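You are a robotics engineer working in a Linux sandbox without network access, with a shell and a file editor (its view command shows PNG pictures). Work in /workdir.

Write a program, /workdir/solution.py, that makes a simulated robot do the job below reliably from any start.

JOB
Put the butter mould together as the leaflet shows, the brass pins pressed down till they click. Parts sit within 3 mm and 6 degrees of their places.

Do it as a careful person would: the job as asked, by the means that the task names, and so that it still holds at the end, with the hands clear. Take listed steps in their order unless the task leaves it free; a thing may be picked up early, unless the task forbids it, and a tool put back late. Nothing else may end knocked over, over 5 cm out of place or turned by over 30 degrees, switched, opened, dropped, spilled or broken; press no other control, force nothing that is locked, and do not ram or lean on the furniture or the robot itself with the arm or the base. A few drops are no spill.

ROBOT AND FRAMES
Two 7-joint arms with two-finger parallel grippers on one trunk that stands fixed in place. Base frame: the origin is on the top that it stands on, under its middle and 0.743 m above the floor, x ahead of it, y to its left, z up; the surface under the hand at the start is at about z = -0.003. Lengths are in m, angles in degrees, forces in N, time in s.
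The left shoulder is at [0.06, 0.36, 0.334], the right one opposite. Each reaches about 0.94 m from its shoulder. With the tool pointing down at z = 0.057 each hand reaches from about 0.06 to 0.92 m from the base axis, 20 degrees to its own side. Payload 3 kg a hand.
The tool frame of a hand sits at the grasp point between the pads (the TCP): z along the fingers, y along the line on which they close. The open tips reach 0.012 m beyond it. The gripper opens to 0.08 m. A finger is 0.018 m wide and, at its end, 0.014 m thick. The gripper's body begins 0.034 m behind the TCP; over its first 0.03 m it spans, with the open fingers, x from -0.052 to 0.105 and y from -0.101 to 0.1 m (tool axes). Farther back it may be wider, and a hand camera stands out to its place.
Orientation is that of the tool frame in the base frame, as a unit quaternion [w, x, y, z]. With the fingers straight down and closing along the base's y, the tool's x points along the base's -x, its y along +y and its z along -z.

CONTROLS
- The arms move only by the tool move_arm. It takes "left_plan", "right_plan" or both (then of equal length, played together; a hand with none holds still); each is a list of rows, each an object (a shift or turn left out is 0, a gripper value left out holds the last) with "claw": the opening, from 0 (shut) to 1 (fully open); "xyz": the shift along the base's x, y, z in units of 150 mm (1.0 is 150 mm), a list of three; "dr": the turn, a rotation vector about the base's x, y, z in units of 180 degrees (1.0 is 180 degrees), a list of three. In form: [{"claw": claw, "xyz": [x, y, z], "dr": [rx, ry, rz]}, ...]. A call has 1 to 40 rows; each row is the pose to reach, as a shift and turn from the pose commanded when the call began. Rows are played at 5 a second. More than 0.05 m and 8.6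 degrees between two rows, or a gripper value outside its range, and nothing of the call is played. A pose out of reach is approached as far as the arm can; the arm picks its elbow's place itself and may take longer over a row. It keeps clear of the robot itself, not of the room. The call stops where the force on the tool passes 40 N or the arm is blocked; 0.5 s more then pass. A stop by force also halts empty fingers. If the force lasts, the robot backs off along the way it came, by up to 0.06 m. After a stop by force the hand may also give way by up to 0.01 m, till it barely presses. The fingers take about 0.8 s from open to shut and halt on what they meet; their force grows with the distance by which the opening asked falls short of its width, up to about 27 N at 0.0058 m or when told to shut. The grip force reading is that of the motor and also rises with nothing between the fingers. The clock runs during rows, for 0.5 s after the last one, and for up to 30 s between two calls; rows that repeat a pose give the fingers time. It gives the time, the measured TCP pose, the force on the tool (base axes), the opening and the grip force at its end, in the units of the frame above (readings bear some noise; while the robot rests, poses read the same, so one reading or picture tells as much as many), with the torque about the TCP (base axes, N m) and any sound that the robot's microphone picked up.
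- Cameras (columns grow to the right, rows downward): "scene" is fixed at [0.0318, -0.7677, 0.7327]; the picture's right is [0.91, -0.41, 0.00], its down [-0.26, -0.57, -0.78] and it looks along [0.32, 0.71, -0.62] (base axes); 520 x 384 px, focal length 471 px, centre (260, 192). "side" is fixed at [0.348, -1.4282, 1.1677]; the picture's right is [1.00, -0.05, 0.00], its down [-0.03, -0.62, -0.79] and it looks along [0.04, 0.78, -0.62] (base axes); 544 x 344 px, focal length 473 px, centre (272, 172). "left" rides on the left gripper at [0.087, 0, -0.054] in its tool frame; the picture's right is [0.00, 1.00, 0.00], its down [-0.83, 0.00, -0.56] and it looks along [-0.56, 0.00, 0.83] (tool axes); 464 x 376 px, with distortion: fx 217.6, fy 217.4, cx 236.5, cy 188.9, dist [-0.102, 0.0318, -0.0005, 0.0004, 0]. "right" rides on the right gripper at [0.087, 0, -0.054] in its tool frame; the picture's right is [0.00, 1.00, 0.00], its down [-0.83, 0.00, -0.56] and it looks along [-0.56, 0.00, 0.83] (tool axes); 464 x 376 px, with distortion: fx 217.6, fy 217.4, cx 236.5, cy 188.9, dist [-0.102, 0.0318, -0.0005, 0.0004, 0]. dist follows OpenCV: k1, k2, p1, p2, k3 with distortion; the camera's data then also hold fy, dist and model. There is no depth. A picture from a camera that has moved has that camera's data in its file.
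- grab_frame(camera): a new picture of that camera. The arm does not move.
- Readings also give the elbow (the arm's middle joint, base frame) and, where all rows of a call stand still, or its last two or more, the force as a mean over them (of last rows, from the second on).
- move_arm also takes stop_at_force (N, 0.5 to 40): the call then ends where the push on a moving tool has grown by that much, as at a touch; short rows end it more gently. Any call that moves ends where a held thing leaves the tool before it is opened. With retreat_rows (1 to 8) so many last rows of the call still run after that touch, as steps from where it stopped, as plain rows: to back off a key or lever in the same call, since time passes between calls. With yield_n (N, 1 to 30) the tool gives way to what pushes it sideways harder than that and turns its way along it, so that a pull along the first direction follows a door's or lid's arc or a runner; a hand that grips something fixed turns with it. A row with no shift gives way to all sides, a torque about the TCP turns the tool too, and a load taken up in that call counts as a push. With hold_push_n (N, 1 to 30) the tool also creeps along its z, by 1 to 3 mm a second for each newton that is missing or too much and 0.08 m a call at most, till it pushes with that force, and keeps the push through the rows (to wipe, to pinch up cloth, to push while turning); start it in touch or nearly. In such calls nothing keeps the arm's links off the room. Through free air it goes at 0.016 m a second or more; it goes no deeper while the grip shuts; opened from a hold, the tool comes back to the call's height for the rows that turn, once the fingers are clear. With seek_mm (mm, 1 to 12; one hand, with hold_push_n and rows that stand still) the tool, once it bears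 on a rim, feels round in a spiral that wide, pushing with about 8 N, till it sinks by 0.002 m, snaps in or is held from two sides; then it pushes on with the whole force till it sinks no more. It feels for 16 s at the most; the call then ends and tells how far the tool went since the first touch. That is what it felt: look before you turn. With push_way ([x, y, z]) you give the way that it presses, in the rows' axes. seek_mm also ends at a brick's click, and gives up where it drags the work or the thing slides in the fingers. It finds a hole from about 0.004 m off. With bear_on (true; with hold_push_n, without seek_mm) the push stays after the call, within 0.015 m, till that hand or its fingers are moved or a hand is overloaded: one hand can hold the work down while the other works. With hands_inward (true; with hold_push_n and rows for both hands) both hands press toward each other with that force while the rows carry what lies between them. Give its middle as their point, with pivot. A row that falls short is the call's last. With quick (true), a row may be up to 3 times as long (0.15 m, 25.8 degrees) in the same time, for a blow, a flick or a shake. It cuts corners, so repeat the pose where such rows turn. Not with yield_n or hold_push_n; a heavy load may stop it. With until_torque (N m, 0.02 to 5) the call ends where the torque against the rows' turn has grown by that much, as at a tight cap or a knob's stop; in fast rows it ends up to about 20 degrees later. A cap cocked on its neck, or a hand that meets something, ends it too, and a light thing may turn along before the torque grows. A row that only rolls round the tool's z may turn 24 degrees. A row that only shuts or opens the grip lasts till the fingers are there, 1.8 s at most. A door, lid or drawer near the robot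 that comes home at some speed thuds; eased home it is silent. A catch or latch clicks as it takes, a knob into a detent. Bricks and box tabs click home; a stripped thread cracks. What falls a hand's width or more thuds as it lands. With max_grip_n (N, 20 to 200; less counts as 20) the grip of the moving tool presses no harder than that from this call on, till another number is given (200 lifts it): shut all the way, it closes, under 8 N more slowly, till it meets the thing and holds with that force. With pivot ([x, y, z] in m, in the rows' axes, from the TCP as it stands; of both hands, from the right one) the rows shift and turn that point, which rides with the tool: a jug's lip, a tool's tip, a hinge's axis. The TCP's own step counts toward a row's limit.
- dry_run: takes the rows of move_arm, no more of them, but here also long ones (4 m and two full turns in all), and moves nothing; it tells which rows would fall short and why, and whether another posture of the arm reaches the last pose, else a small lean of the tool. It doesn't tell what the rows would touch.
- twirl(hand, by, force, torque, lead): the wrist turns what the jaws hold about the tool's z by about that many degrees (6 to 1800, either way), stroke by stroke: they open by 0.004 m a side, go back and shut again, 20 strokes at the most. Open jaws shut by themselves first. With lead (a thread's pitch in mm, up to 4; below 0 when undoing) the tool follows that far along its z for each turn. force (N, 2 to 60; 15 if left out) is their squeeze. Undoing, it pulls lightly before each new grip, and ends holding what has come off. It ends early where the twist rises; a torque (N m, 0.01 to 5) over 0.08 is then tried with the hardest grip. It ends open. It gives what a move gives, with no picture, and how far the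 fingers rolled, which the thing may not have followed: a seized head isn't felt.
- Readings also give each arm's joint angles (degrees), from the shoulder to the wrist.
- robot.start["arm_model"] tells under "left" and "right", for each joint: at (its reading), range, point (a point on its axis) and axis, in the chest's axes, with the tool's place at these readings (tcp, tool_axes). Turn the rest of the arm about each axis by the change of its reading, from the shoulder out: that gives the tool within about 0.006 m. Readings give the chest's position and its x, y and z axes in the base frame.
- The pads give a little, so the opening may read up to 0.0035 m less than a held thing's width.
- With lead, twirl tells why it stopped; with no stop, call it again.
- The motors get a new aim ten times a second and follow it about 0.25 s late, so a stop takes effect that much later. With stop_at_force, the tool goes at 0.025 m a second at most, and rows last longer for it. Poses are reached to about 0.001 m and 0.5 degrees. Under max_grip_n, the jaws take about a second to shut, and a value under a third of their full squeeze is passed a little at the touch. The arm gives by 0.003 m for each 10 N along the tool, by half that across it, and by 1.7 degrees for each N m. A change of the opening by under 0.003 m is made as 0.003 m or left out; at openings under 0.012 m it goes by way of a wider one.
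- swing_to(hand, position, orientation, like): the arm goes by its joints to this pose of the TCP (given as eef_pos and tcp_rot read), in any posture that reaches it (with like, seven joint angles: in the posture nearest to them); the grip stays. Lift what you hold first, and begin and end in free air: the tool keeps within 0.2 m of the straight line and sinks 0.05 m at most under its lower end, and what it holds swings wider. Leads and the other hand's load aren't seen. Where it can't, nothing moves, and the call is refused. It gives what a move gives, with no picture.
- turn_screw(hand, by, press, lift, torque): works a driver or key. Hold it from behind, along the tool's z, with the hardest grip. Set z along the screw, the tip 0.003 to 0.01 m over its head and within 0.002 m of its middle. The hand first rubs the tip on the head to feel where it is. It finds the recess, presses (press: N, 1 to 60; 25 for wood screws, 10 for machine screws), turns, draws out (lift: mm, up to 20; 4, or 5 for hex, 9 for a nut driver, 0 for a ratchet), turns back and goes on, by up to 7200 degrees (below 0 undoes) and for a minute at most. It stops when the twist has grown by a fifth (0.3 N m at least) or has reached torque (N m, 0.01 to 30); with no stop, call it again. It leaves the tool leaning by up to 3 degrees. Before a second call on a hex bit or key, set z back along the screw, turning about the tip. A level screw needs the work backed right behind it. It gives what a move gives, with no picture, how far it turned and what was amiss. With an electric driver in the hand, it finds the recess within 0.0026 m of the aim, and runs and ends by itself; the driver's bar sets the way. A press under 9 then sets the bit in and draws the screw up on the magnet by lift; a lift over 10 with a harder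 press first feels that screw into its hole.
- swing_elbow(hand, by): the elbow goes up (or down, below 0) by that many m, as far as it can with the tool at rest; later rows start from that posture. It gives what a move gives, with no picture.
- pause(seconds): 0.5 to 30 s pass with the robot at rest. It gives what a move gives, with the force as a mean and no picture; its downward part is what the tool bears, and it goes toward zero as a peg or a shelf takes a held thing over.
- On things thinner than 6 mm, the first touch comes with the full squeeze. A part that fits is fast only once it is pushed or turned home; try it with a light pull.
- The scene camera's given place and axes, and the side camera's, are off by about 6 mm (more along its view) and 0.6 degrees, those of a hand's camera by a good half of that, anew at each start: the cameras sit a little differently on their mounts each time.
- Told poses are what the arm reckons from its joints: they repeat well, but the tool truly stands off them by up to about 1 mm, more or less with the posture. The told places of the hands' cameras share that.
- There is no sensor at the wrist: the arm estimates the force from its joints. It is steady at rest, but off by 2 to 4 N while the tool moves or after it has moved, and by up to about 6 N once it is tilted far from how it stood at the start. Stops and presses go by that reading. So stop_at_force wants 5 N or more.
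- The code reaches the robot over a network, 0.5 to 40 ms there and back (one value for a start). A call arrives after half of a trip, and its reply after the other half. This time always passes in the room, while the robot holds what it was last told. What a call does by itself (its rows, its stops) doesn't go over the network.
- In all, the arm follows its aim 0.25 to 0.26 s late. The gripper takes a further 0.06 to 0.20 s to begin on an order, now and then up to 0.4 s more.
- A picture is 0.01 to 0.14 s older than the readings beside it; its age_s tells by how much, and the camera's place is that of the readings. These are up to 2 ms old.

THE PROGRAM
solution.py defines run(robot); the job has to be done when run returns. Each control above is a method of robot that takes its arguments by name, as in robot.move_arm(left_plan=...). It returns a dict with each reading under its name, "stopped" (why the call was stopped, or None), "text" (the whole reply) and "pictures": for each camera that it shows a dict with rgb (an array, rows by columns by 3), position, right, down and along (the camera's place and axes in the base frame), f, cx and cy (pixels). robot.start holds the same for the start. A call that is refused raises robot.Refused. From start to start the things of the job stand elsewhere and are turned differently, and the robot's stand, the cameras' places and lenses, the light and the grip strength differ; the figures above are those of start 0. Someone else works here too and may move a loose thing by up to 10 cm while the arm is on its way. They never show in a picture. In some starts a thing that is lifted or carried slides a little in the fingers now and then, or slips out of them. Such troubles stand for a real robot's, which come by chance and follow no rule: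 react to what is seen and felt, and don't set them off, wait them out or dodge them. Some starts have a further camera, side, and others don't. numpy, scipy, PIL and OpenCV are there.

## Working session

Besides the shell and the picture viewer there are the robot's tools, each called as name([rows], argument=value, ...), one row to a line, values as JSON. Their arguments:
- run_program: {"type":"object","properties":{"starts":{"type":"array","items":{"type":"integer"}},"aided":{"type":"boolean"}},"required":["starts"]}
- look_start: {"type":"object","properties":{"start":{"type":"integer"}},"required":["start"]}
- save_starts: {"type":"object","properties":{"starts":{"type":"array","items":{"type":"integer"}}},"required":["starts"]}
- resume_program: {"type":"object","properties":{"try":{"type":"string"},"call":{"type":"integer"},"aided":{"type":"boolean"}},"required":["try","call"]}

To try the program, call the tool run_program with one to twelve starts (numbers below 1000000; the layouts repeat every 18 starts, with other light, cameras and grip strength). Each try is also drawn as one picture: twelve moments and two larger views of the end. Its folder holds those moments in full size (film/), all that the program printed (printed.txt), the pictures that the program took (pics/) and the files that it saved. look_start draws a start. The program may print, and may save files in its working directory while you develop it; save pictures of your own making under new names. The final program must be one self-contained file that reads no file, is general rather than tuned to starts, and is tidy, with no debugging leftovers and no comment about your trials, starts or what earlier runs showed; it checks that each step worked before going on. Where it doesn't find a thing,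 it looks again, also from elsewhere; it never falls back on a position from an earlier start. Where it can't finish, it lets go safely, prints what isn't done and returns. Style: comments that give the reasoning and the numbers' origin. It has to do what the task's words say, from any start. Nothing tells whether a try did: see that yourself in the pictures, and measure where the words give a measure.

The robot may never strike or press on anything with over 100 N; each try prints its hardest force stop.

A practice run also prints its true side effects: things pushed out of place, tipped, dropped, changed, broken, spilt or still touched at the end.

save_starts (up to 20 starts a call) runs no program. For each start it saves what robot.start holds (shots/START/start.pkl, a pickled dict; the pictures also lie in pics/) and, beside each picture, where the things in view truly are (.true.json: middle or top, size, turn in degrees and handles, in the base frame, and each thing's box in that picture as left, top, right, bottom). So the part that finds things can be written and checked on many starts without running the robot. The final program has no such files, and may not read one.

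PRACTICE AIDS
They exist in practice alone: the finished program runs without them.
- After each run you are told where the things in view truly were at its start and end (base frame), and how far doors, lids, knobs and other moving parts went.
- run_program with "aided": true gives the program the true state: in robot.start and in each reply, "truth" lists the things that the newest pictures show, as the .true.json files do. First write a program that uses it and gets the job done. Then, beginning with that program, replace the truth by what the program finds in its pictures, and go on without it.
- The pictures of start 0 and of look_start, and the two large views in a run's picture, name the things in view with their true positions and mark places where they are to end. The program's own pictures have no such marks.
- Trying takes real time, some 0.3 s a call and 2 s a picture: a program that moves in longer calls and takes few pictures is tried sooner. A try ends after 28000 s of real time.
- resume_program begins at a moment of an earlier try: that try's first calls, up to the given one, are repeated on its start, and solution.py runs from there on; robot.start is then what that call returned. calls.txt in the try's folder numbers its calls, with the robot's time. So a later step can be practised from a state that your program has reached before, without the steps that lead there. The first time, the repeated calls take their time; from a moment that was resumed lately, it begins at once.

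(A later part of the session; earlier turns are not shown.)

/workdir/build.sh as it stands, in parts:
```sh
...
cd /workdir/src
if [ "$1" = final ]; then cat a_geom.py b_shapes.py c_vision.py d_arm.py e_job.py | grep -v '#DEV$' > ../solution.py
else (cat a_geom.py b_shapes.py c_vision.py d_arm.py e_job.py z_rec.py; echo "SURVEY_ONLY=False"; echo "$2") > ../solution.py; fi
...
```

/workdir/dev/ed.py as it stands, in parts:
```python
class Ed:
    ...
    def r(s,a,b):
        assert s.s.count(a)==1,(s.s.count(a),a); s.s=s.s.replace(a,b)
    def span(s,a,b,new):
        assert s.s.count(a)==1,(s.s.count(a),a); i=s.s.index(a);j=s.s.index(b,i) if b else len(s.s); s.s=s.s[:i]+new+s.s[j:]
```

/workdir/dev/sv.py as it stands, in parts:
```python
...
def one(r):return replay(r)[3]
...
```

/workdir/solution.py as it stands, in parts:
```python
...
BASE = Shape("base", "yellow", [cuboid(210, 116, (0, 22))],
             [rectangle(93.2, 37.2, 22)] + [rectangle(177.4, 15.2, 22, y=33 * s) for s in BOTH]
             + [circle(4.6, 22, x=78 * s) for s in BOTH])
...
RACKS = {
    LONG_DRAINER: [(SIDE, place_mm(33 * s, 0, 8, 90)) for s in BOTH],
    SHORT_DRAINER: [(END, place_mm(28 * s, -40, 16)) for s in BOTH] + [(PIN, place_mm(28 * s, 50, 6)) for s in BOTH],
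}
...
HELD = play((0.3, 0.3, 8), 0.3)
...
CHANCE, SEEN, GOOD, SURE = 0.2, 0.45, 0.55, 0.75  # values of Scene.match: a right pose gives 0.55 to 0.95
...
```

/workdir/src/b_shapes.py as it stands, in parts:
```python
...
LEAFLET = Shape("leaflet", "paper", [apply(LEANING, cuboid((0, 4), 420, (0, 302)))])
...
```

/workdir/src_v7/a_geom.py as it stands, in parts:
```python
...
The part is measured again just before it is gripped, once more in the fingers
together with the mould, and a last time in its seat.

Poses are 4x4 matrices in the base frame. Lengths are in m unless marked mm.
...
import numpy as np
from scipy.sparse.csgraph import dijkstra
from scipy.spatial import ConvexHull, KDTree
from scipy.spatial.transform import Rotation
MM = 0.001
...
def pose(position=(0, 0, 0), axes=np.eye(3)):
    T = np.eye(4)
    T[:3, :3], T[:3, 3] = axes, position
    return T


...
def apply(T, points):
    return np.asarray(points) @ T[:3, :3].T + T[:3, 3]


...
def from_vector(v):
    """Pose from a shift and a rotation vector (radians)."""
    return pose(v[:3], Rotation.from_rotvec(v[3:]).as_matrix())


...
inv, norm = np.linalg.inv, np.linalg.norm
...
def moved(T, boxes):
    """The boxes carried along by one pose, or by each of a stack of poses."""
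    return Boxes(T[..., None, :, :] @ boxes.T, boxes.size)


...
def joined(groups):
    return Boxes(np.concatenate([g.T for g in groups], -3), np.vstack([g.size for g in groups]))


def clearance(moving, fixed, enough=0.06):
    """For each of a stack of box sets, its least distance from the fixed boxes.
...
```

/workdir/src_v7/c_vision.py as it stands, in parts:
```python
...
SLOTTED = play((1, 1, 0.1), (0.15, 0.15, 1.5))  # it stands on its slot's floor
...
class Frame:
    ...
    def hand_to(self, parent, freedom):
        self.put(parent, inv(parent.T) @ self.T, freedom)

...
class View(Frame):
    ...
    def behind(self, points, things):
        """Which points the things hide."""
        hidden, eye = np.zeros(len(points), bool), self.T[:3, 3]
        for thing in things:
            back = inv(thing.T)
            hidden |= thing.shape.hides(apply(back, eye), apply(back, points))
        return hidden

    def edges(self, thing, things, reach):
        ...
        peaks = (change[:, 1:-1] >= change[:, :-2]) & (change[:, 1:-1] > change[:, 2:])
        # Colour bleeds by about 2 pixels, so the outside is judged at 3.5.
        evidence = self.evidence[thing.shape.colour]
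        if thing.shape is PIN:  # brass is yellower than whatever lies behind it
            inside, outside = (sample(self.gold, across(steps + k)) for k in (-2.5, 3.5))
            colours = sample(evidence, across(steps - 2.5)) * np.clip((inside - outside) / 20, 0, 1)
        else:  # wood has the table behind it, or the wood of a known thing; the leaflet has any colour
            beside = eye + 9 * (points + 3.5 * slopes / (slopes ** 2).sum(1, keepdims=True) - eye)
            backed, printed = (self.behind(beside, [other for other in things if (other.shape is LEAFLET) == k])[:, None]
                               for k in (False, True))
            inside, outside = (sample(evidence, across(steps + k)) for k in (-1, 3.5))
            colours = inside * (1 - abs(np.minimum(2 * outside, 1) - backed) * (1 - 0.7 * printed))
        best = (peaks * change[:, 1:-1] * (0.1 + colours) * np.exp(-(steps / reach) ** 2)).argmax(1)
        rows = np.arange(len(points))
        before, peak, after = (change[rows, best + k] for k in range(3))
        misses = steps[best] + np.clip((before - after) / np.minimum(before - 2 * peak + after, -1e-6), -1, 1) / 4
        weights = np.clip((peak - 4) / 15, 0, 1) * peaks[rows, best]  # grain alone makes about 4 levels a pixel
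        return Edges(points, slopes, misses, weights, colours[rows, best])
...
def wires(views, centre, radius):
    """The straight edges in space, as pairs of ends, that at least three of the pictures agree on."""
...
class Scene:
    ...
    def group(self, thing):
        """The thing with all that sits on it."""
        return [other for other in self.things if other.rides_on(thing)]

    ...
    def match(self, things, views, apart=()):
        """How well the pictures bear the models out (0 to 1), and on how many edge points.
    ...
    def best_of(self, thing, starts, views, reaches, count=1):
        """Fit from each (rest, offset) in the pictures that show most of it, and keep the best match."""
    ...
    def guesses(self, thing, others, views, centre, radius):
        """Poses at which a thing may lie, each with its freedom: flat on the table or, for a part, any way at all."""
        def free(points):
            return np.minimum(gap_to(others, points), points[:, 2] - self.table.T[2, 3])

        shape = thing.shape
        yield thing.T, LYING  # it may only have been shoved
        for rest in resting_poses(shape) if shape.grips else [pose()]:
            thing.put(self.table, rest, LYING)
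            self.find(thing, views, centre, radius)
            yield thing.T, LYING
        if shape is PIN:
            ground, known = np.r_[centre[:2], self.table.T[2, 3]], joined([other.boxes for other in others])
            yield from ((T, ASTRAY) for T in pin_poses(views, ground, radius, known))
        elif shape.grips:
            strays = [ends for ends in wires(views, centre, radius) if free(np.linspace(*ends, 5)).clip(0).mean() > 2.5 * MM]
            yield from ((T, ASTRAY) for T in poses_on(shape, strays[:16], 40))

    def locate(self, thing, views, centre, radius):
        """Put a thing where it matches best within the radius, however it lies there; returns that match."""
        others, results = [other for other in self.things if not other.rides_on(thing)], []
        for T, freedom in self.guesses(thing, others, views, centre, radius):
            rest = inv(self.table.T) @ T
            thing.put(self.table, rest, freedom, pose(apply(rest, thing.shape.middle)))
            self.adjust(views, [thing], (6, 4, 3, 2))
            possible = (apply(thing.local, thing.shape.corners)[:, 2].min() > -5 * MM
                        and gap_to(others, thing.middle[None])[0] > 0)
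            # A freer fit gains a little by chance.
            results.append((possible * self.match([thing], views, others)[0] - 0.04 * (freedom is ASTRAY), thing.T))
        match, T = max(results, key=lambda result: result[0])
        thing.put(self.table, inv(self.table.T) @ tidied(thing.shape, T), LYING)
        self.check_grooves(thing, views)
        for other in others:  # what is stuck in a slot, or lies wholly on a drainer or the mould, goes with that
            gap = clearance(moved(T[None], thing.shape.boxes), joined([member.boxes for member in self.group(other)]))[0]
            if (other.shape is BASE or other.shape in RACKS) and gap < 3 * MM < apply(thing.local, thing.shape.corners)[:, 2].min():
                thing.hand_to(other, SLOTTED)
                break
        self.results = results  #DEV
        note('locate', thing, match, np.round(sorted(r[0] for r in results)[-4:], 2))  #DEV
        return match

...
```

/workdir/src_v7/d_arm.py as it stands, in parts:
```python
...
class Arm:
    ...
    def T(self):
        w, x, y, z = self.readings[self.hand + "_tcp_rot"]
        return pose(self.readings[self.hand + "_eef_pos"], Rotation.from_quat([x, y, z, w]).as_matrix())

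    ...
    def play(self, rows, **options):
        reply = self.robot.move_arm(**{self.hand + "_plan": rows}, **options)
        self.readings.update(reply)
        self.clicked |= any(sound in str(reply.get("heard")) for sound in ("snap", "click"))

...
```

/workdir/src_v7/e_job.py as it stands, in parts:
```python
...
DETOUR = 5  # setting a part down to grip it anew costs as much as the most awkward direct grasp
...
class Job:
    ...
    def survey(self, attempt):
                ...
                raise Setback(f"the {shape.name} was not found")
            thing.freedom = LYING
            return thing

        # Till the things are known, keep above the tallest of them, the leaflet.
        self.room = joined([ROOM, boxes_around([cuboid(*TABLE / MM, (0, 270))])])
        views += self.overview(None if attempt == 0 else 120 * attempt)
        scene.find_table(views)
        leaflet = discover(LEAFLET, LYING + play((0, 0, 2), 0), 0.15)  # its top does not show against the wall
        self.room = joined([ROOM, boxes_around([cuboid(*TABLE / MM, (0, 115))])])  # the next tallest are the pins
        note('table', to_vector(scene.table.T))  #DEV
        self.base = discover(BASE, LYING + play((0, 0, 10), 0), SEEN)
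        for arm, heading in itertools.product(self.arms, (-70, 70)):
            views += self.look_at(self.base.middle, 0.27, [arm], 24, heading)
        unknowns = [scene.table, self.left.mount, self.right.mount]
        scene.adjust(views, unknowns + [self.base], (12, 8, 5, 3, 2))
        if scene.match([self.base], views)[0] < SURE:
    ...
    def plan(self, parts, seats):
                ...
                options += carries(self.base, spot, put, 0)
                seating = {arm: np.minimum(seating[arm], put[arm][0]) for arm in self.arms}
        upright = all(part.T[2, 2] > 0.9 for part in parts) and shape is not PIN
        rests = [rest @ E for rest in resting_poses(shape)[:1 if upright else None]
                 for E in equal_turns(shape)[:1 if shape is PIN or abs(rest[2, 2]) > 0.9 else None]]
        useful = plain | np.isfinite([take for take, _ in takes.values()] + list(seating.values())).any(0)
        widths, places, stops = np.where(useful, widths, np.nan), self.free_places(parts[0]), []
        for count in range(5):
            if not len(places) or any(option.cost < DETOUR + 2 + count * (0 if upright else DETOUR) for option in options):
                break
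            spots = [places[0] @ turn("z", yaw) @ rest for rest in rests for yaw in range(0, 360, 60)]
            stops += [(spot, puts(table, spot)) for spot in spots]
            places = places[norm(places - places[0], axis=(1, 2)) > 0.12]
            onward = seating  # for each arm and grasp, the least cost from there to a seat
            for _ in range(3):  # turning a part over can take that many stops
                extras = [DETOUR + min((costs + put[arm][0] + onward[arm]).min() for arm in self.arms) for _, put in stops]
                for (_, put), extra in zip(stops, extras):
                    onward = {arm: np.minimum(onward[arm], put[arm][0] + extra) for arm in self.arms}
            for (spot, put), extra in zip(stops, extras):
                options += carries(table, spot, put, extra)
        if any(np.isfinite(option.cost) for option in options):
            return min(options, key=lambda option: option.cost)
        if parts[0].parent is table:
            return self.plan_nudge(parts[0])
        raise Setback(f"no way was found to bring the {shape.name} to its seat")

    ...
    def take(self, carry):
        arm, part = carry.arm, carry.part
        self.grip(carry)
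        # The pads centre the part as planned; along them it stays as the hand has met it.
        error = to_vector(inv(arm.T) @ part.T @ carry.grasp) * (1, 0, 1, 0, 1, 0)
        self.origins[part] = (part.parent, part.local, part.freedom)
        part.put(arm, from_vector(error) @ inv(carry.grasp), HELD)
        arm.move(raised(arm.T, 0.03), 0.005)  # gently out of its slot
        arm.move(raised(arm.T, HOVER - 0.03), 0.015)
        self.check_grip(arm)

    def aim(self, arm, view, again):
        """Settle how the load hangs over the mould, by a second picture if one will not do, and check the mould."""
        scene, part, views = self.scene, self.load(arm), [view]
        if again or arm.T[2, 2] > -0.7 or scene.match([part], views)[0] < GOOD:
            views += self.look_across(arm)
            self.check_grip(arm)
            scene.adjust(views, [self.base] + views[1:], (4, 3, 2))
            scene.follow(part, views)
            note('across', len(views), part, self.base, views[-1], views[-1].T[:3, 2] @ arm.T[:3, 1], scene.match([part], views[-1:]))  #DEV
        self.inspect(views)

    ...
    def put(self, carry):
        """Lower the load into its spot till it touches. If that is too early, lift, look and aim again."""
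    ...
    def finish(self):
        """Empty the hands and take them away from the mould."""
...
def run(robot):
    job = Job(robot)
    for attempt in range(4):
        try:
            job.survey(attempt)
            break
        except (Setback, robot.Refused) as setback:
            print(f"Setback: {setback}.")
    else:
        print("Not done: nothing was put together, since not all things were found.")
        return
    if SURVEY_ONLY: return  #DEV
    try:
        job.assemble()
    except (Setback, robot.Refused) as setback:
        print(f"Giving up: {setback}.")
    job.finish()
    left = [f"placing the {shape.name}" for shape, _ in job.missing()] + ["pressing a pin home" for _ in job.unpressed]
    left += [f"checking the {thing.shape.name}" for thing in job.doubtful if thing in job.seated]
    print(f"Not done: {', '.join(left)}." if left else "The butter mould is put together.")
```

```bash
cd /workdir/dev && cat > e1.py <<'E'
from ed import Ed
with Ed('c_vision.py') as e:
    e.r('''        # For each colour, from 1 where a pixel has it to 0 where it shows the table.
''','''        white = np.clip((0.35 - warmth) / 0.1, 0, 1) * (blue > 0.3)
        # For each colour, from 1 where a pixel has it to 0 where it shows the table.
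''')
    e.r('''"light": light, "paper": light * np.clip((0.35 - warmth) / 0.1, 0, 1) * (blue > 0.3)}''',
        '''"light": light, "paper": light * (1 + white) / 2}  # its drawings look like wood''')
    e.r('''        cell = 0.015 if thing.shape is LEAFLET else 0.005
''','''        # A point needs a quorum of pictures to count by half; more for paper, which the white robot can feign in one.
        cell, quorum = (0.015, 3) if thing.shape is LEAFLET else (0.005, 0.3)
''')
    e.r("total[..., 0] / (total[..., 1] + 0.3)","total[..., 0] / (total[..., 1] + quorum)")
    e.r("return self.best_of(thing, starts, views, (20, 14, 10, 7, 5, 3), len(views))","return self.best_of(thing, starts[:3], views, (20, 14, 10, 7, 5, 3), len(views))")
E
PYTHONPATH=. python e1.py && timeout 570 python sv.py > sv_paper.txt 2>&1; awk '{printf "%s %s ", $1,$3; for(i=NF-9;i<NF;i++) printf "%s ", $i; printf (NR%2?" | ":"\n")}' sv_paper.txt
```

```text
1 0.31/0.00(21,1) xy 1.1 z 0.7 yaw 0.5 leaf 21 0  | 11 0.39/0.18(20,3) xy 0.7 z 0.3 yaw 0.5 leaf 20 0 
12 0.31/0.00(17,-0) xy 1.3 z 0.9 yaw 0.6 leaf 19 0  | 16 0.25/0.00(19,8) xy 1.2 z 0.0 yaw 0.3 leaf 19 0 
17 0.33/0.00(18,4) xy 1.6 z 0.1 yaw 0.6 leaf 20 -0  | 25 0.24/0.04(20,-5) xy 1.3 z 0.6 yaw 0.5 leaf 20 -0 
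6 0.39/0.00(19,-2) xy 1.3 z 0.3 yaw 0.5 leaf 20 -0  | 8 0.36/0.00(19,0) xy 1.4 z 0.6 yaw 0.7 leaf 20 -0 
10 0.30/0.00(27,11) xy 1.5 z 0.4 yaw 0.8 leaf 20 -0  | 13 0.33/0.21(18,6) xy 1.1 z -0.6 yaw 0.5 leaf 20 1 
14 0.30/0.03(19,5) xy 1.1 z 0.1 yaw 0.4 leaf 19 0  | 15 0.23/0.14(21,0) xy 0.7 z 0.2 yaw 0.7 leaf 20 0 
2 0.32/0.23(18,-4) xy 1.2 z 0.2 yaw 0.5 leaf 20 -0  | 23 0.29/0.00(16,2) xy 0.9 z -0.5 yaw 0.5 leaf 20 -0 
3 0.26/0.00(21,8) xy 0.8 z 0.5 yaw 0.5 leaf 20 0  | 9 0.34/0.16(20,2) xy 1.2 z 0.1 yaw 0.5 leaf 20 0 
0 0.25/0.19(15,0) xy 1.1 z 0.6 yaw 0.5 leaf 20 0  | 4 0.38/0.20(24,5) xy 1.3 z 1.0 yaw 0.6 leaf 20 -0 
37 0.25/0.00(24,1) xy 0.9 z 0.4 yaw 0.6 leaf 20 0  | 42 0.47/0.00(21,1) xy 0.8 z -0.3 yaw 0.5 leaf 20 -0 
43 0.39/0.06(18,-1) xy 1.5 z 0.6 yaw 0.6 leaf 19 -0  | 50 0.25/0.00(19,8) xy 0.8 z 0.4 yaw 0.4 leaf 20 0 
52 0.25/0.13(16,7) xy 1.5 z 0.5 yaw 0.5 leaf 18 0  | 53 0.19/0.00(20,-2) xy 0.9 z -0.3 yaw 0.7 leaf 20 -0 
41 0.38/0.00(21,2) xy 1.1 z 0.5 yaw 0.4 leaf 20 -0  | 44 0.23/0.14(20,1) xy 1.2 z -0.6 yaw 0.5 leaf 20 -0 
46 0.29/0.00(20,1) xy 0.5 z 0.4 yaw 0.7 leaf 20 -0  | 47 0.22/0.00(26,9) xy 1.5 z -0.3 yaw 0.5 leaf 20 0 
48 0.30/0.00(18,-3) xy 1.4 z 0.6 yaw 0.7 leaf 20 0  | 54 0.35/0.00(14,-4) xy 1.3 z -0.0 yaw 0.5 leaf 20 0 
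55 0.40/0.22(18,10) xy 1.8 z 0.8 yaw 0.7 leaf 19 0  | 56 0.28/0.00(22,3) xy 1.4 z -0.5 yaw 0.6 leaf 21 -0 
57 0.42/0.00(21,6) xy 1.7 z 0.2 yaw 0.4 leaf 20 0  | 58 0.34/0.00(19,-1) xy 0.7 z -0.7 yaw 0.6 leaf 20 -0 
59 0.32/0.00(21,3) xy 0.9 z -0.3 yaw 0.4 leaf 20 -0  | 60 0.37/0.00(18,-7) xy 1.2 z -0.0 yaw 0.5 leaf 20 -0 
61 0.38/0.05(15,3) xy 0.8 z -0.5 yaw 0.5 leaf 19 -0  | 62 0.35/0.00(22,6) xy 1.2 z -0.5 yaw 0.6 leaf 19 -0 
63 0.39/0.21(23,1) xy 1.0 z -0.5 yaw 0.5 leaf 20 0  | 64 0.31/0.17(20,8) xy 1.5 z -0.1 yaw 0.5 leaf 20 -0 
65 0.24/0.12(25,10) xy 1.4 z 0.6 yaw 0.5 leaf 20 0  | 72 0.28/0.00(19,3) xy 1.2 z -0.1 yaw 0.4 leaf 20 0 
73 0.43/0.02(21,2) xy 1.5 z -0.2 yaw 0.4 leaf 20 0  | 74 0.20/0.00(25,7) xy 0.8 z -0.0 yaw 0.7 leaf 20 -0 
75 0.38/0.00(15,-2) xy 1.5 z -0.2 yaw 0.5 leaf 19 0  | 76 0.35/0.00(21,1) xy 0.9 z -0.5 yaw 0.5 leaf 20 -0 
78 0.31/0.00(17,10) xy 1.6 z -0.1 yaw 0.5 leaf 19 -0  | 79 0.28/0.00(20,-3) xy 0.6 z -0.6 yaw 0.6 leaf 19 -0 
81 0.39/0.00(19,4) xy 1.1 z -0.3 yaw 0.5 leaf 20 0  | 85 0.31/0.04(21,6) xy 0.9 z 0.2 yaw 0.5 leaf 20 0 
87 0.25/0.00(17,-4) xy 1.3 z 1.6 yaw 0.7 leaf 20 0  | 88 0.41/0.19(23,4) xy 1.4 z -0.1 yaw 0.5 leaf 20 0 
```

```bash
cd /workdir && cat src/d_arm.py
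```

```text
# ---------------------------------------------------------------------------
# The arms
# ---------------------------------------------------------------------------

CAMERA = pose((0.087, 0, -0.054)) @ turn("y", -34)  # a hand camera in its tool frame, looking along z
# Ways to look at a point: the camera's heading, its slant from the vertical, and a factor on its distance.
STANCES = np.array(list(itertools.product(range(-180, 180, 15), range(0, 61, 12), (1, 1.25, 1.55, 1.9))))
# The foot and the leaning pole of the stand between the arms.
STAND = joined([boxes_around([cuboid(110, 110, (0, 60)), cuboid((-110, 70), 56, (60, 115))], 5 * MM),
                capsule(np.array([0, 0, 0.11]), (-0.12, 0, 0.9), 0.03)])


def hand_solids(opening):
    """Fingers and body of a hand in its tool frame, from the gripper's data and its looks."""
    w = opening / 2 / MM
    fingers = [cuboid(width, (w * s, (w + thick) * s), z) for s in BOTH
               for width, thick, z in ((20, 15, (-10, 12)), (21, 21, (-22, -10)), (23, 27, (-36, -22)))]
    body = [cuboid(46, 204, (-60, -34)), cuboid(64, 204, (-100, -60)), cuboid((-52, -20), 44, (-80, -45)),
            cuboid((78, 107), 26, (-78, -46)), cuboid((30, 100), 24, (-125, -70))]  # camera and its rod
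    return fingers, body


def hand_boxes(opening, margin=MM):
    """The hand, with a margin round the fingers, which are aimed by eye, and thrice that round the rest."""
    fingers, body = hand_solids(opening)
    return joined([boxes_around(fingers, margin), boxes_around(body, 3 * margin)])


def spun(v, axis, angle):
    """Vectors turned about a unit axis."""
    along, angle = (v @ axis)[..., None] * axis, angle[..., None]
    return along + np.cos(angle) * (v - along) + np.sin(angle) * np.cross(axis, v)


def angle_about(axis, u, v):
    """The turn about the axis that brings u nearest to v."""
    return np.arctan2(np.cross(u, v) @ axis, (u * v).sum(-1) - (u @ axis) * (v @ axis))


def angle_giving(axis, u, v, product, branch):
    """The turn of u about the axis after which u . v equals the product (NaN if there is none)."""
    most = norm(np.cross(u, axis), axis=-1) * norm(np.cross(v, axis), axis=-1) + 1e-12
    cosine = (product - (u @ axis) * (v @ axis)) / most
    return angle_about(axis, u, v) + branch * np.arccos(np.where(abs(cosine) <= 1, cosine, np.nan))


class Chain:
    """Kinematics and bulk of one arm, from robot.start["arm_model"]. Works on stacks of postures."""

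    def __init__(self, model, chest):
        self.rest, self.limits = np.radians(model["at"]), np.radians(model["range"])
        p = self.points = apply(chest, model["point"])
        a = np.array(model["axis"]) @ chest[:3, :3].T
        a = self.axes = a / norm(a, axis=1, keepdims=True)
        self.tool = chest @ pose(model["tcp"], Rotation.from_matrix(np.transpose(model["tool_axes"])).as_matrix())
        self.shoulder = p[0]
        self.twists = np.zeros((7, 4, 4))
        self.twists[:, :3, :3], self.twists[:, :3, 3] = np.cross(np.eye(3), a[:, None]), np.cross(p, a)
        forearm = p[4] + a[4] * ((p[3] - p[4]) @ a[4])
        flange = self.tool[:3, 2]
        # Capsules 0.1 to 0.13 m thick round the links and joint housings, by carrying joint.
        links = [(0, capsule(p[0] - (0, 0, 0.33), p[0], 0.06)),
                 (0, capsule(p[1] - 0.07 * a[1], p[1] + 0.07 * a[1], 0.065)),
                 *[(0, capsule(p[0] - (0, 0, 0.14), p[0] + 0.07 * s * a[1], 0.055)) for s in BOTH],
                 (1, capsule(p[1], p[2], 0.06)),
                 (2, capsule(p[3] - 0.06 * a[3], p[3] + 0.06 * a[3], 0.06)),
                 (3, capsule(forearm, p[4], 0.06)),
                 (4, capsule(p[5] - 0.08 * a[5], p[5] + 0.08 * a[5], 0.05)),
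                 (6, capsule(p[6] - 0.05 * flange, p[6] - 0.14 * flange, 0.05))]
        self.carrier, self.links = [j for j, _ in links], joined([c for _, c in links])
        # The arm's fixed foot is 0.14 m high and wide, and longer to the rear.
        self.foot = moved(pose(p[0] * (1, 1, 0)), boxes_around([cuboid((-90, 0), 6, (0, 100))], 0.07))

    def shifts(self, q):
        """How each link has moved from the rest posture: (n, 7, 4, 4)."""
        angle = (np.atleast_2d(q) - self.rest)[..., None, None]
        D = np.eye(4) + np.sin(angle) * self.twists + (1 - np.cos(angle)) * (self.twists @ self.twists)
        for j in range(1, 7):
            D[:, j] = D[:, j - 1] @ D[:, j]
        return D

    def forward(self, q):
        return self.shifts(q)[:, 6] @ self.tool

    def inverse(self, targets):
        """Postures (n, 48, 7) for n tool poses, each with a cost: infinite if it is not possible.

        The last joint is tried every 15 degrees. The other six then follow in closed
        form, in two branches, since axes 1 to 3 meet in the shoulder and 5 and 6 in the wrist.
        """
        a, (shoulder, elbow, wrist, flange) = self.axes, self.points[[0, 3, 4, 6]]
        back = (self.tool @ inv(targets))[:, None, None]  # takes each target to the rest pose

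        def backward(v, joints):
            v = (back[..., :3, :3] @ v[..., None])[..., 0]
            for j in joints:
                v = spun(v, a[j], d[j])
            return v

        across = np.cross((0, 0, 1), targets[:, None, None, :3, 3] - shoulder)
        across /= norm(across, axis=-1, keepdims=True)  # axes 4 and 6 of an upright arm
        d = {6: angle_about(a[6], backward(across, ()), a[5]) + np.radians(np.arange(0, 360, 15))[:, None]}
        reach = spun(backward(shoulder, ()) + back[..., :3, 3] - flange, a[6], d[6]) + flange - wrist
        fore, upper = wrist - elbow, shoulder - elbow
        bend = -np.sign(angle_about(a[3], fore, upper))
        d[3] = angle_giving(a[3], fore, upper, (fore @ fore + upper @ upper - (reach ** 2).sum(-1)) / 2, bend)
        folded = spun(upper, a[3], -d[3]) - fore
        d[5] = angle_giving(a[5], reach, a[4], folded @ a[4], np.array(BOTH))
        d[4] = angle_about(a[4], spun(reach, a[5], d[5]), folded)
        first, second = (backward(axis, (6, 5, 4, 3)) for axis in a[:2])
        d[2] = (angle_giving(a[2], first, a[1], 0, 1) + self.rest[2] + np.pi / 2) % np.pi - np.pi / 2 - self.rest[2]
        d[1] = angle_about(a[1], spun(first, a[2], d[2]), a[0])
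        d[0] = angle_about(a[0], spun(spun(second, a[2], d[2]), a[1], d[1]), a[1])
        q = self.rest + np.stack(np.broadcast_arrays(*(d[j] for j in range(7))), -1)
        centre = self.limits.mean(1)
        q = (q - centre + np.pi) % (2 * np.pi) - np.pi + centre
        spare = np.degrees(np.minimum(q - self.limits[:, 0], self.limits[:, 1] - q).min(-1))
        lean = np.degrees(np.arccos(np.clip(backward(across, (6, 5, 4)) @ a[3], -1, 1)))
        # An upright elbow, untwisted links and room to the joints' limits cost least.
        cost = (lean / 30) ** 2 + abs(q[..., 2]) / 4 + q[..., 4] ** 2 + np.maximum(0, 12 - spare) / 6
        cost = np.where((spare > 3) & (lean < 65), cost, np.inf)
        return q.reshape(-1, 48, 7), cost.reshape(-1, 48)

    def best(self, targets):
        q, cost = self.inverse(targets)
        return q[np.arange(len(q)), cost.argmin(1)], cost.min(1)

    def boxes(self, q, on_tool):
        D = self.shifts(q)
        links = Boxes(D[:, self.carrier] @ self.links.T, self.links.size)
        return joined([links, moved(D[:, 6] @ self.tool, on_tool)])

    def room(self, q, on_tool, obstacles):
        """Clearance of each posture from the obstacles and from the arm's own column."""
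        boxes = self.boxes(q, on_tool)
        boxes.size[5:9, 3] += 0.01  # the robot places its elbow itself, so the outer links need some play
        T, size = some(boxes, 7)
        column = clearance(Boxes(inv(self.shifts(q)[:, :1]) @ T, size), some(self.links, 0, 4))
        return np.minimum(clearance(some(boxes, 5), obstacles), column - 0.005)


@cache
def grasps(shape):
    """Ways to hold a part: tool poses in its frame, their widths and costs, and which are deep and central.

    The fingers come through any face of a grip box, 24 mm deep (a pad's length) or
    till 2 mm short of the far face. Best is upright and in the middle; where that
    leaves no room, the hand shifts along the part or tilts about the line it closes on.
    """
    found = []
    for box, axes in itertools.product(shape.grips, Rotation.create_group("O").as_matrix()):
        middle, (length, width, height) = box.mean(0), abs(np.ptp(box, axis=0) @ axes)
        if width > 0.07:
            continue
        shifts = (0,) if length < 0.05 else np.linspace(-1, 1, 3 if length < 0.1 else 5) * (length / 2 - 0.02)
        depths = np.clip(height - 0.002, 0.008, 0.024) * np.array([1] if shape.is_round else [1, 0.6])
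        shut = hand_boxes(width, 0)
        for shift, depth, tilt in itertools.product(shifts, depths, (0, 14, -14, 27, -27, 40, -40, 55, -55)):
            # Tilted, a corner of the 20 mm wide tip reaches deepest.
            reach = 0.012 * np.cos(np.radians(tilt)) + 0.01 * np.sin(np.radians(abs(tilt)))
            tool = pose(middle, axes) @ pose((shift, 0, depth - reach - height / 2)) @ turn("y", tilt)
            if clearance(moved(tool[None], shut), shape.boxes)[0] > -MM:
                aside = abs(shift) / 0.02 + (depth < depths[0])
                found += [(turn("z", spin) @ tool, width, abs(tilt) / 20 + aside, aside == 0)
                          for spin in ((0, 30, 60) if shape.is_round else (0,))]
    return [np.array(column) for column in zip(*found)]


def touches(*tilts):
    """Tool poses that set the shut fingertips on the origin (tilted, their lower edge), and their costs."""
    ways = list(itertools.product(range(0, 360, 15), sorted({s * tilt for tilt in tilts for s in BOTH})))
    tools = [turn("z", yaw) @ DOWN @ turn("y", tilt) @ pose((0.007 * np.sign(tilt), 0, -0.012)) for yaw, tilt in ways]
    return np.array(tools), abs(np.array(ways)[:, 1]) / 10


class Arm:
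    """One arm's controls. All arms share `readings`, the robot's latest reply."""

    def __init__(self, robot, hand, readings):
        self.robot, self.hand, self.readings = robot, hand, readings
        chest = pose(readings["chest position"], np.transpose(readings["chest axes"]))
        self.chain = Chain(readings["arm_model"][hand], chest)
        self.mount = Frame(None, pose(), play(3, 0.35))  # how its camera sits off the told pose
        self.parked = False
        self.failures = []  # tool poses that it could not get to
        self.clicked = False

    @property
    def T(self):
        w, x, y, z = self.readings[self.hand + "_tcp_rot"]
        return pose(self.readings[self.hand + "_eef_pos"], Rotation.from_quat([x, y, z, w]).as_matrix())

    @property
    def joints(self):
        return np.radians(self.readings[self.hand + "_joint angles"])

    @property
    def opening(self):
        return self.readings[self.hand + "_gripper_width"]

    @property
    def force(self):
        return np.array(self.readings[self.hand + "_wrist_force"])

    @property
    def boxes(self):
        hand = hand_boxes(self.opening, 0)
        T, size = some(self.chain.boxes(self.joints, hand), 0, len(self.chain.carrier))
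        return joined([Boxes(T[0], size), moved(self.T, hand)])  # the told pose is more exact than the model's

    def failure(self, target, why):
        """A setback to raise; the pose is remembered, so that the next plan is another."""
        self.failures.append(target)
        return Setback(f"the {self.hand} arm {why}")

    def aversion(self, targets):
        """Extra cost of tool poses over or under a failed one, fading out at 6 cm or about 35 degrees."""
        cost = np.zeros(len(targets))
        for gap in (targets - T for T in self.failures):
            cost += 12 * np.maximum(1 - norm(gap[:, :2, 3], axis=1) / 0.06 - norm(gap[:, :3, :3], axis=(1, 2)) / 0.85, 0)
        return cost

    def play(self, rows, **options):
        reply = self.robot.move_arm(**{self.hand + "_plan": rows}, **options)
        self.readings.update(reply)
        self.clicked |= any(sound in str(reply.get("heard")) for sound in ("snap", "click"))

    def rows_to(self, target, step):
        shift, twist = (target - self.T)[:3, 3], to_vector(target @ inv(self.T))[3:]
        count = min(40, 1 + int(max(norm(shift) / step, np.degrees(norm(twist)) / 6)))
        return [{"xyz": (shift * t / 0.15).tolist(), "dr": (twist * t / np.pi).tolist()}
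                for t in np.arange(1, count + 1) / count]

    def rehearse(self, *way):
        """Make sure that the robot's own guard and joint limits allow straight moves through these poses."""
        rows = self.rows_to(way[0], 0.015) if len(way) == 1 else [self.rows_to(T, 1)[-1] for T in way]
        if "fall short" in self.robot.dry_run(**{self.hand + "_plan": rows})["text"]:
            raise self.failure(way[-1], "cannot reach its goal")

    def move(self, target, step=0.03, **options):
        """A straight move of the tool, `step` a row."""
        self.play(self.rows_to(target, step), **options)

    def set_opening(self, width):
        self.play([{"claw": min(1.0, float(width) / 0.08)}])

    def swing(self, goal, on_tool, obstacles):
        """Go to a posture by a free way."""
        self.parked = False
        for q in self.route(goal, on_tool, obstacles):
            T = self.chain.forward(q)[0]
            x, y, z, w = Rotation.from_matrix(T[:3, :3]).as_quat().tolist()
            try:
                self.readings.update(self.robot.swing_to(hand=self.hand, position=T[:3, 3].tolist(),
                                                         orientation=[w, x, y, z], like=np.degrees(q).tolist()))
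            except self.robot.Refused:
                # Then the same way in straight pieces, which cut its arcs by under 1 cm.
                count = min(40, 2 + int(abs(q - self.joints).sum() / 0.3))
                pieces = self.chain.forward(np.linspace(self.joints, q, count)[1:])
                self.rehearse(*pieces)
                for piece in pieces:
                    self.move(piece)
                    if self.readings["stopped"] or differs(self.T, piece, 0.01, 5):
                        break
            if self.readings["stopped"] or differs(self.T, T, 0.01, 5):
                raise self.failure(T, "did not get through")

    def bearing(self, point):
        x, y = (point - self.chain.shoulder)[:2]
        return np.degrees(np.arctan2(y, x))

    def out(self, bearing, radius, height):
        """A frame at this bearing and distance from the shoulder, with x pointing outward."""
        return pose(self.chain.shoulder * (1, 1, 0)) @ turn("z", bearing) @ pose((radius, 0, height))

    def stances(self, point, distance):
        """The tool poses for STANCES; headings count from the point's bearing."""
        return np.array([pose(point) @ turn("z", self.bearing(point) + heading) @ turn("y", -slant) @ DOWN
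                         @ pose((0, 0, -distance * factor)) for heading, slant, factor in STANCES]) @ inv(CAMERA)

    def route(self, goal, on_tool, obstacles):
        """Postures to swing through: straight in the joints if that is free.

        Else a tree of ways grows from each end towards high postures till the two meet.
        """
        chain = self.chain

        def free_part(a, b):
            """How far the straight way from a to b is free; it keeps a third back from what blocks it."""
            q = np.linspace(a, b, 3 + int(abs(b - a).max() / 0.05))
            blocked = chain.room(q, on_tool, obstacles) < margin
            return q[blocked.argmax() * 2 // 3] if blocked.any() else b

        def grow(tree, target):
            way = min(tree, key=lambda way: norm((way[-1] - target) * (1, 1, 1, 1, 0.5, 0.5, 0.3)))
            tree.append(way + [free_part(way[-1], target)])
            return tree[-1]

        def targets():
            yield goal
            attitudes = [turn("z", -self.bearing(T[:3, 3])) @ pose(axes=T[:3, :3])
                         for T in chain.forward([self.joints, goal])]
            draws = np.random.default_rng(0).uniform((-140, 0.22, 0.25, 0), (140, 0.6, 0.85, 360), (400, 4))
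            q, cost = chain.best(np.array([self.out(*place) @ turn("z", spin) @ attitude
                                           for *place, spin in draws for attitude in attitudes]))
            slews = np.linspace(self.joints[0], goal[0], 7)  # also each end's posture, turned at the shoulder
            q = np.vstack([q[cost < 2]] + [np.r_[slew, end[1:]] for slew in slews for end in (self.joints, goal)])
            q = q[chain.room(q, on_tool, obstacles) > margin]
            yield from q[np.argsort(norm(q - self.joints, axis=1) ** 2 + norm(q - goal, axis=1) ** 2)]

        # 2 cm of room if that can be had. An elbow next to a wall has less.
        for margin in np.minimum((0.02, 0.006), chain.room([self.joints, goal], on_tool, obstacles).min()) - MM:
            trees = [[[self.joints]], [[goal]]]
            for target, order in zip(targets(), itertools.cycle(BOTH)):
                first, second = trees[::order]
                tip = grow(first, target)[-1]
                if grow(second, tip)[-1] is tip:
                    way, legs = trees[0][-1] + trees[1][-1][-2::-1], []
                    while len(way) > 1:  # skip the corners that can be cut
                        skip = next((k for k in range(len(way) - 1, 1, -1) if free_part(way[0], way[k]) is way[k]), 1)
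                        legs, way = legs + self.legs(way[0], way[skip]), way[skip:]
                    return legs
        raise self.failure(chain.forward(goal)[0], "has no free way")

    def legs(self, a, b):
        """A way cut into legs well inside swing_to's limits on straying and sinking, lest it choose another."""
        path = self.chain.forward(np.linspace(a, b, 15))[:, :3, 3]
        if (norm(path - np.linspace(path[0], path[-1], 15), axis=1).max() < 0.15
                and path[:, 2].min() > path[[0, -1], 2].min() - 0.035):
            return [b]
        return self.legs(a, (a + b) / 2) + self.legs((a + b) / 2, b)
```

```bash
cd /workdir/dev && cat > t2.py <<'E'
import glob,re,collections,numpy as np
R=collections.defaultdict(list)
for f in sorted(glob.glob('/workdir/runs/02[2-5]*/notes.txt')):
    tot=np.zeros(6);ac=False
    for l in open(f):
        if '> plan' in l: tot=np.zeros(6);ac=False;seat='seat' in l
        m=re.match(r'(\d+)> held (\d) <(\w+) off\[([^]]*)\](?: err\[([^]]*)\])?',l)
        if m:
            if m[2]=='2':ac=True
            else:
                tot+=np.array(m[4].split(),float);last=(m[3],m[5],m[1])
        m=re.match(r'(\d+)> short (\S+) 1 ',l)
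        if m and seat:R[last[0]].append((round(tot[2],1),round(tot[4],1),ac,float(m[2]),last[1],f.split('/')[-2][-2:],last[2]))
for k,v in R.items():
    print(k,len(v),'across',sum(x[2] for x in v),'extra',sum(abs(x[0])>2.5 and not x[2] for x in v))
    for x in v:
        if (abs(x[0])>2 or abs(x[1])>2) and not x[2] and k in('print','grooved','brass'):print('   ',*x)
E
python t2.py
```

```text
print 22 across 1 extra 0
grooved 45 across 4 extra 3
    -3.3 0.0 False -3.24 0.6 -1.1 -4 0.4 0 46 96
    0.4 -2.1 False 4.36 -2.7 -0.1 1.7 0.1 1 47 187
    -6.2 0.5 False -4.07 0.4 0.8 -6.9 0.1 1 75 159
    -7.3 0.7 False 0.69 -1.4 -0.3 -6.8 -0.5 1 85 147
end 45 across 3 extra 0
yoke 46 across 7 extra 1
brass 44 across 10 extra 0
    -1.2 -2.7 False 5.17 0.2 -1.4 -0.1 -0.5 0 37 362
    -0.3 2.5 False 3.88 1.1 -0.6 0.7 0.5 1 37 412
    -2.2 -5.1 False 4.65 1.2 -2.3 -1.9 -0.3 0 42 324
    -0.1 4.2 False 4.42 -1.2 -0.9 -0.6 -0.7 1 42 380
    -0.8 -8.9 False 5.02 -2.5 -2.1 -1.6 0.4 0 43 368
    -2.4 -16.6 False 4.04 -1.5 5.4 -0.9 0.1 1 50 351
presser 21 across 2 extra 1
```

```bash
cd /workdir/dev && cat > e1.py <<'E'
from ed import Ed
with Ed('e_job.py') as e:
    e.r('''        part.put(arm, from_vector(error) @ inv(carry.grasp), HELD)
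''','''        arm.hold = from_vector(error) @ inv(carry.grasp)
        part.put(arm, arm.hold, HELD)
''')
    e.r('''        if again or arm.T[2, 2] > -0.7 or scene.match([part], views)[0] < GOOD:
''','''        # From above, a chamfer can feign that the part has sunk; then one on its slot's rim would pass as home.
        sunk = abs(apply(arm.T @ (arm.hold - part.local), part.shape.middle)[2]) > 2 * MM
        if again or sunk or arm.T[2, 2] > -0.7 or scene.match([part], views)[0] < GOOD:
''')
    e.r("LYING + play((0, 0, 2), 0), 0.15)","LYING + play((0, 0, 2), 0), 0.1)")
    e.r('''    except (Setback, robot.Refused) as setback:
        print(f"Giving up: {setback}.")
    job.finish()
''','''    except (Setback, robot.Refused) as setback:
        print(f"Giving up: {setback}.")
    finally:
        job.finish()
''')
with Ed('d_arm.py') as e:
    e.r('''        self.parked = False
        self.failures''','''        self.hold = pose()  # its load's pose in the tool frame when it was taken
        self.parked = False
        self.failures''')
with Ed('a_geom.py') as e:
    e.r("from scipy.sparse.csgraph import dijkstra\n","")
E
PYTHONPATH=. python e1.py; cd ..; grep -n dijkstra src/*.py; ./build.sh final; awk 'length>120{print FILENAME": "FNR": "length}' solution.py; python -m pyflakes solution.py 2>&1 | head; python - <<'E'
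import re,collections
s=open('/workdir/solution.py').read()
names=re.findall(r'def (\w+)',s)+re.findall(r'^([A-Z_]+)\b',s,re.M)+re.findall(r'self\.(\w+)',s)
for n in sorted(set(names)):
    if len(re.findall(r'\b'+n+r'\b',s))<2:print('unused',n)
E
```

```text
1999 ../solution.py
solution.py: 512: 121
solution.py: 801: 125
solution.py: 819: 121
solution.py: 820: 132
solution.py: 1119: 121
solution.py: 1545: 121
solution.py: 1609: 123
solution.py: 1616: 123
python3.13: No module named pyflakes
unused run
```

```bash
cd /workdir/dev && cat > e1.py <<'E'
from ed import Ed
with Ed('c_vision.py') as e:
    e.r('''            backed, printed = (self.behind(beside, [other for other in things if (other.shape is LEAFLET) == k])[:, None]
''','''            backed, printed = (self.behind(beside, [t for t in things if (t.shape is LEAFLET) == k])[:, None]
''')
    e.r('''            strays = [ends for ends in wires(views, centre, radius) if free(np.linspace(*ends, 5)).clip(0).mean() > 2.5 * MM]
''','''            strays = [ends for ends in wires(views, centre, radius)
                      if free(np.linspace(*ends, 5)).clip(0).mean() > 2.5 * MM]
''')
    e.span('''        for other in others:  # what is stuck''','''                thing.hand_to(other, SLOTTED)''',
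'''        height = apply(thing.local, thing.shape.corners)[:, 2].min()
        for other in others:  # what is stuck in a slot, or lies wholly on a drainer or the mould, goes with that
            gap = clearance(moved(T[None], thing.shape.boxes), joined([t.boxes for t in self.group(other)]))[0]
            if (other.shape is BASE or other.shape in RACKS) and gap < 3 * MM < height:
''')
with Ed('d_arm.py') as e:
    e.r('''            cost += 12 * np.maximum(1 - norm(gap[:, :2, 3], axis=1) / 0.06 - norm(gap[:, :3, :3], axis=(1, 2)) / 0.85, 0)
''','''            unlike = norm(gap[:, :2, 3], axis=1) / 0.06 + norm(gap[:, :3, :3], axis=(1, 2)) / 0.85
            cost += 12 * np.maximum(1 - unlike, 0)
''')
with Ed('e_job.py') as e:
    e.r('''            if not len(places) or any(option.cost < DETOUR + 2 + count * (0 if upright else DETOUR) for option in options):
''','''            cheap = DETOUR + 2 + count * (0 if upright else DETOUR)  # a further place would hardly beat this
            if not len(places) or any(option.cost < cheap for option in options):
''')
    e.r('''                extras = [DETOUR + min((costs + put[arm][0] + onward[arm]).min() for arm in self.arms) for _, put in stops]
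''','''                extras = [DETOUR + min((costs + put[arm][0] + onward[arm]).min() for arm in self.arms)
                          for _, put in stops]
''')
with Ed('a_geom.py') as e:
    e.r('''together with the mould, and a last time in its seat.
''','''together with the mould, and a last time in its seat; the depth at which it touches
down tells whether it is home. Where a hand has no room, a drainer or the mould is
first drawn aside a little. What has been moved or has slipped out of the fingers is
looked for from several sides and taken up again, however it lies.
''')
E
PYTHONPATH=. python e1.py; cd ..; ./build.sh final; awk 'length>120{print FILENAME": "FNR": "length}' solution.py; grep -n "note(\|SURVEY_ONLY\|\.results\|\.dark" solution.py; ./build.sh dev
```

```text
2007 ../solution.py
solution.py: 1551: 121
2082 ../solution.py
```

```bash
cd /workdir/dev && cat > e1.py <<'E'
from ed import Ed
with Ed('e_job.py') as e:
    e.r("# A hand that leans by over 30 degrees sees less and less of what is under it, and nothing with its camera below.","# A hand that leans by over 30 degrees sees ever less of what is under it, and nothing with its camera below.")
E
PYTHONPATH=. python e1.py; cd ..; ./build.sh dev
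```

```text
2082 ../solution.py
```

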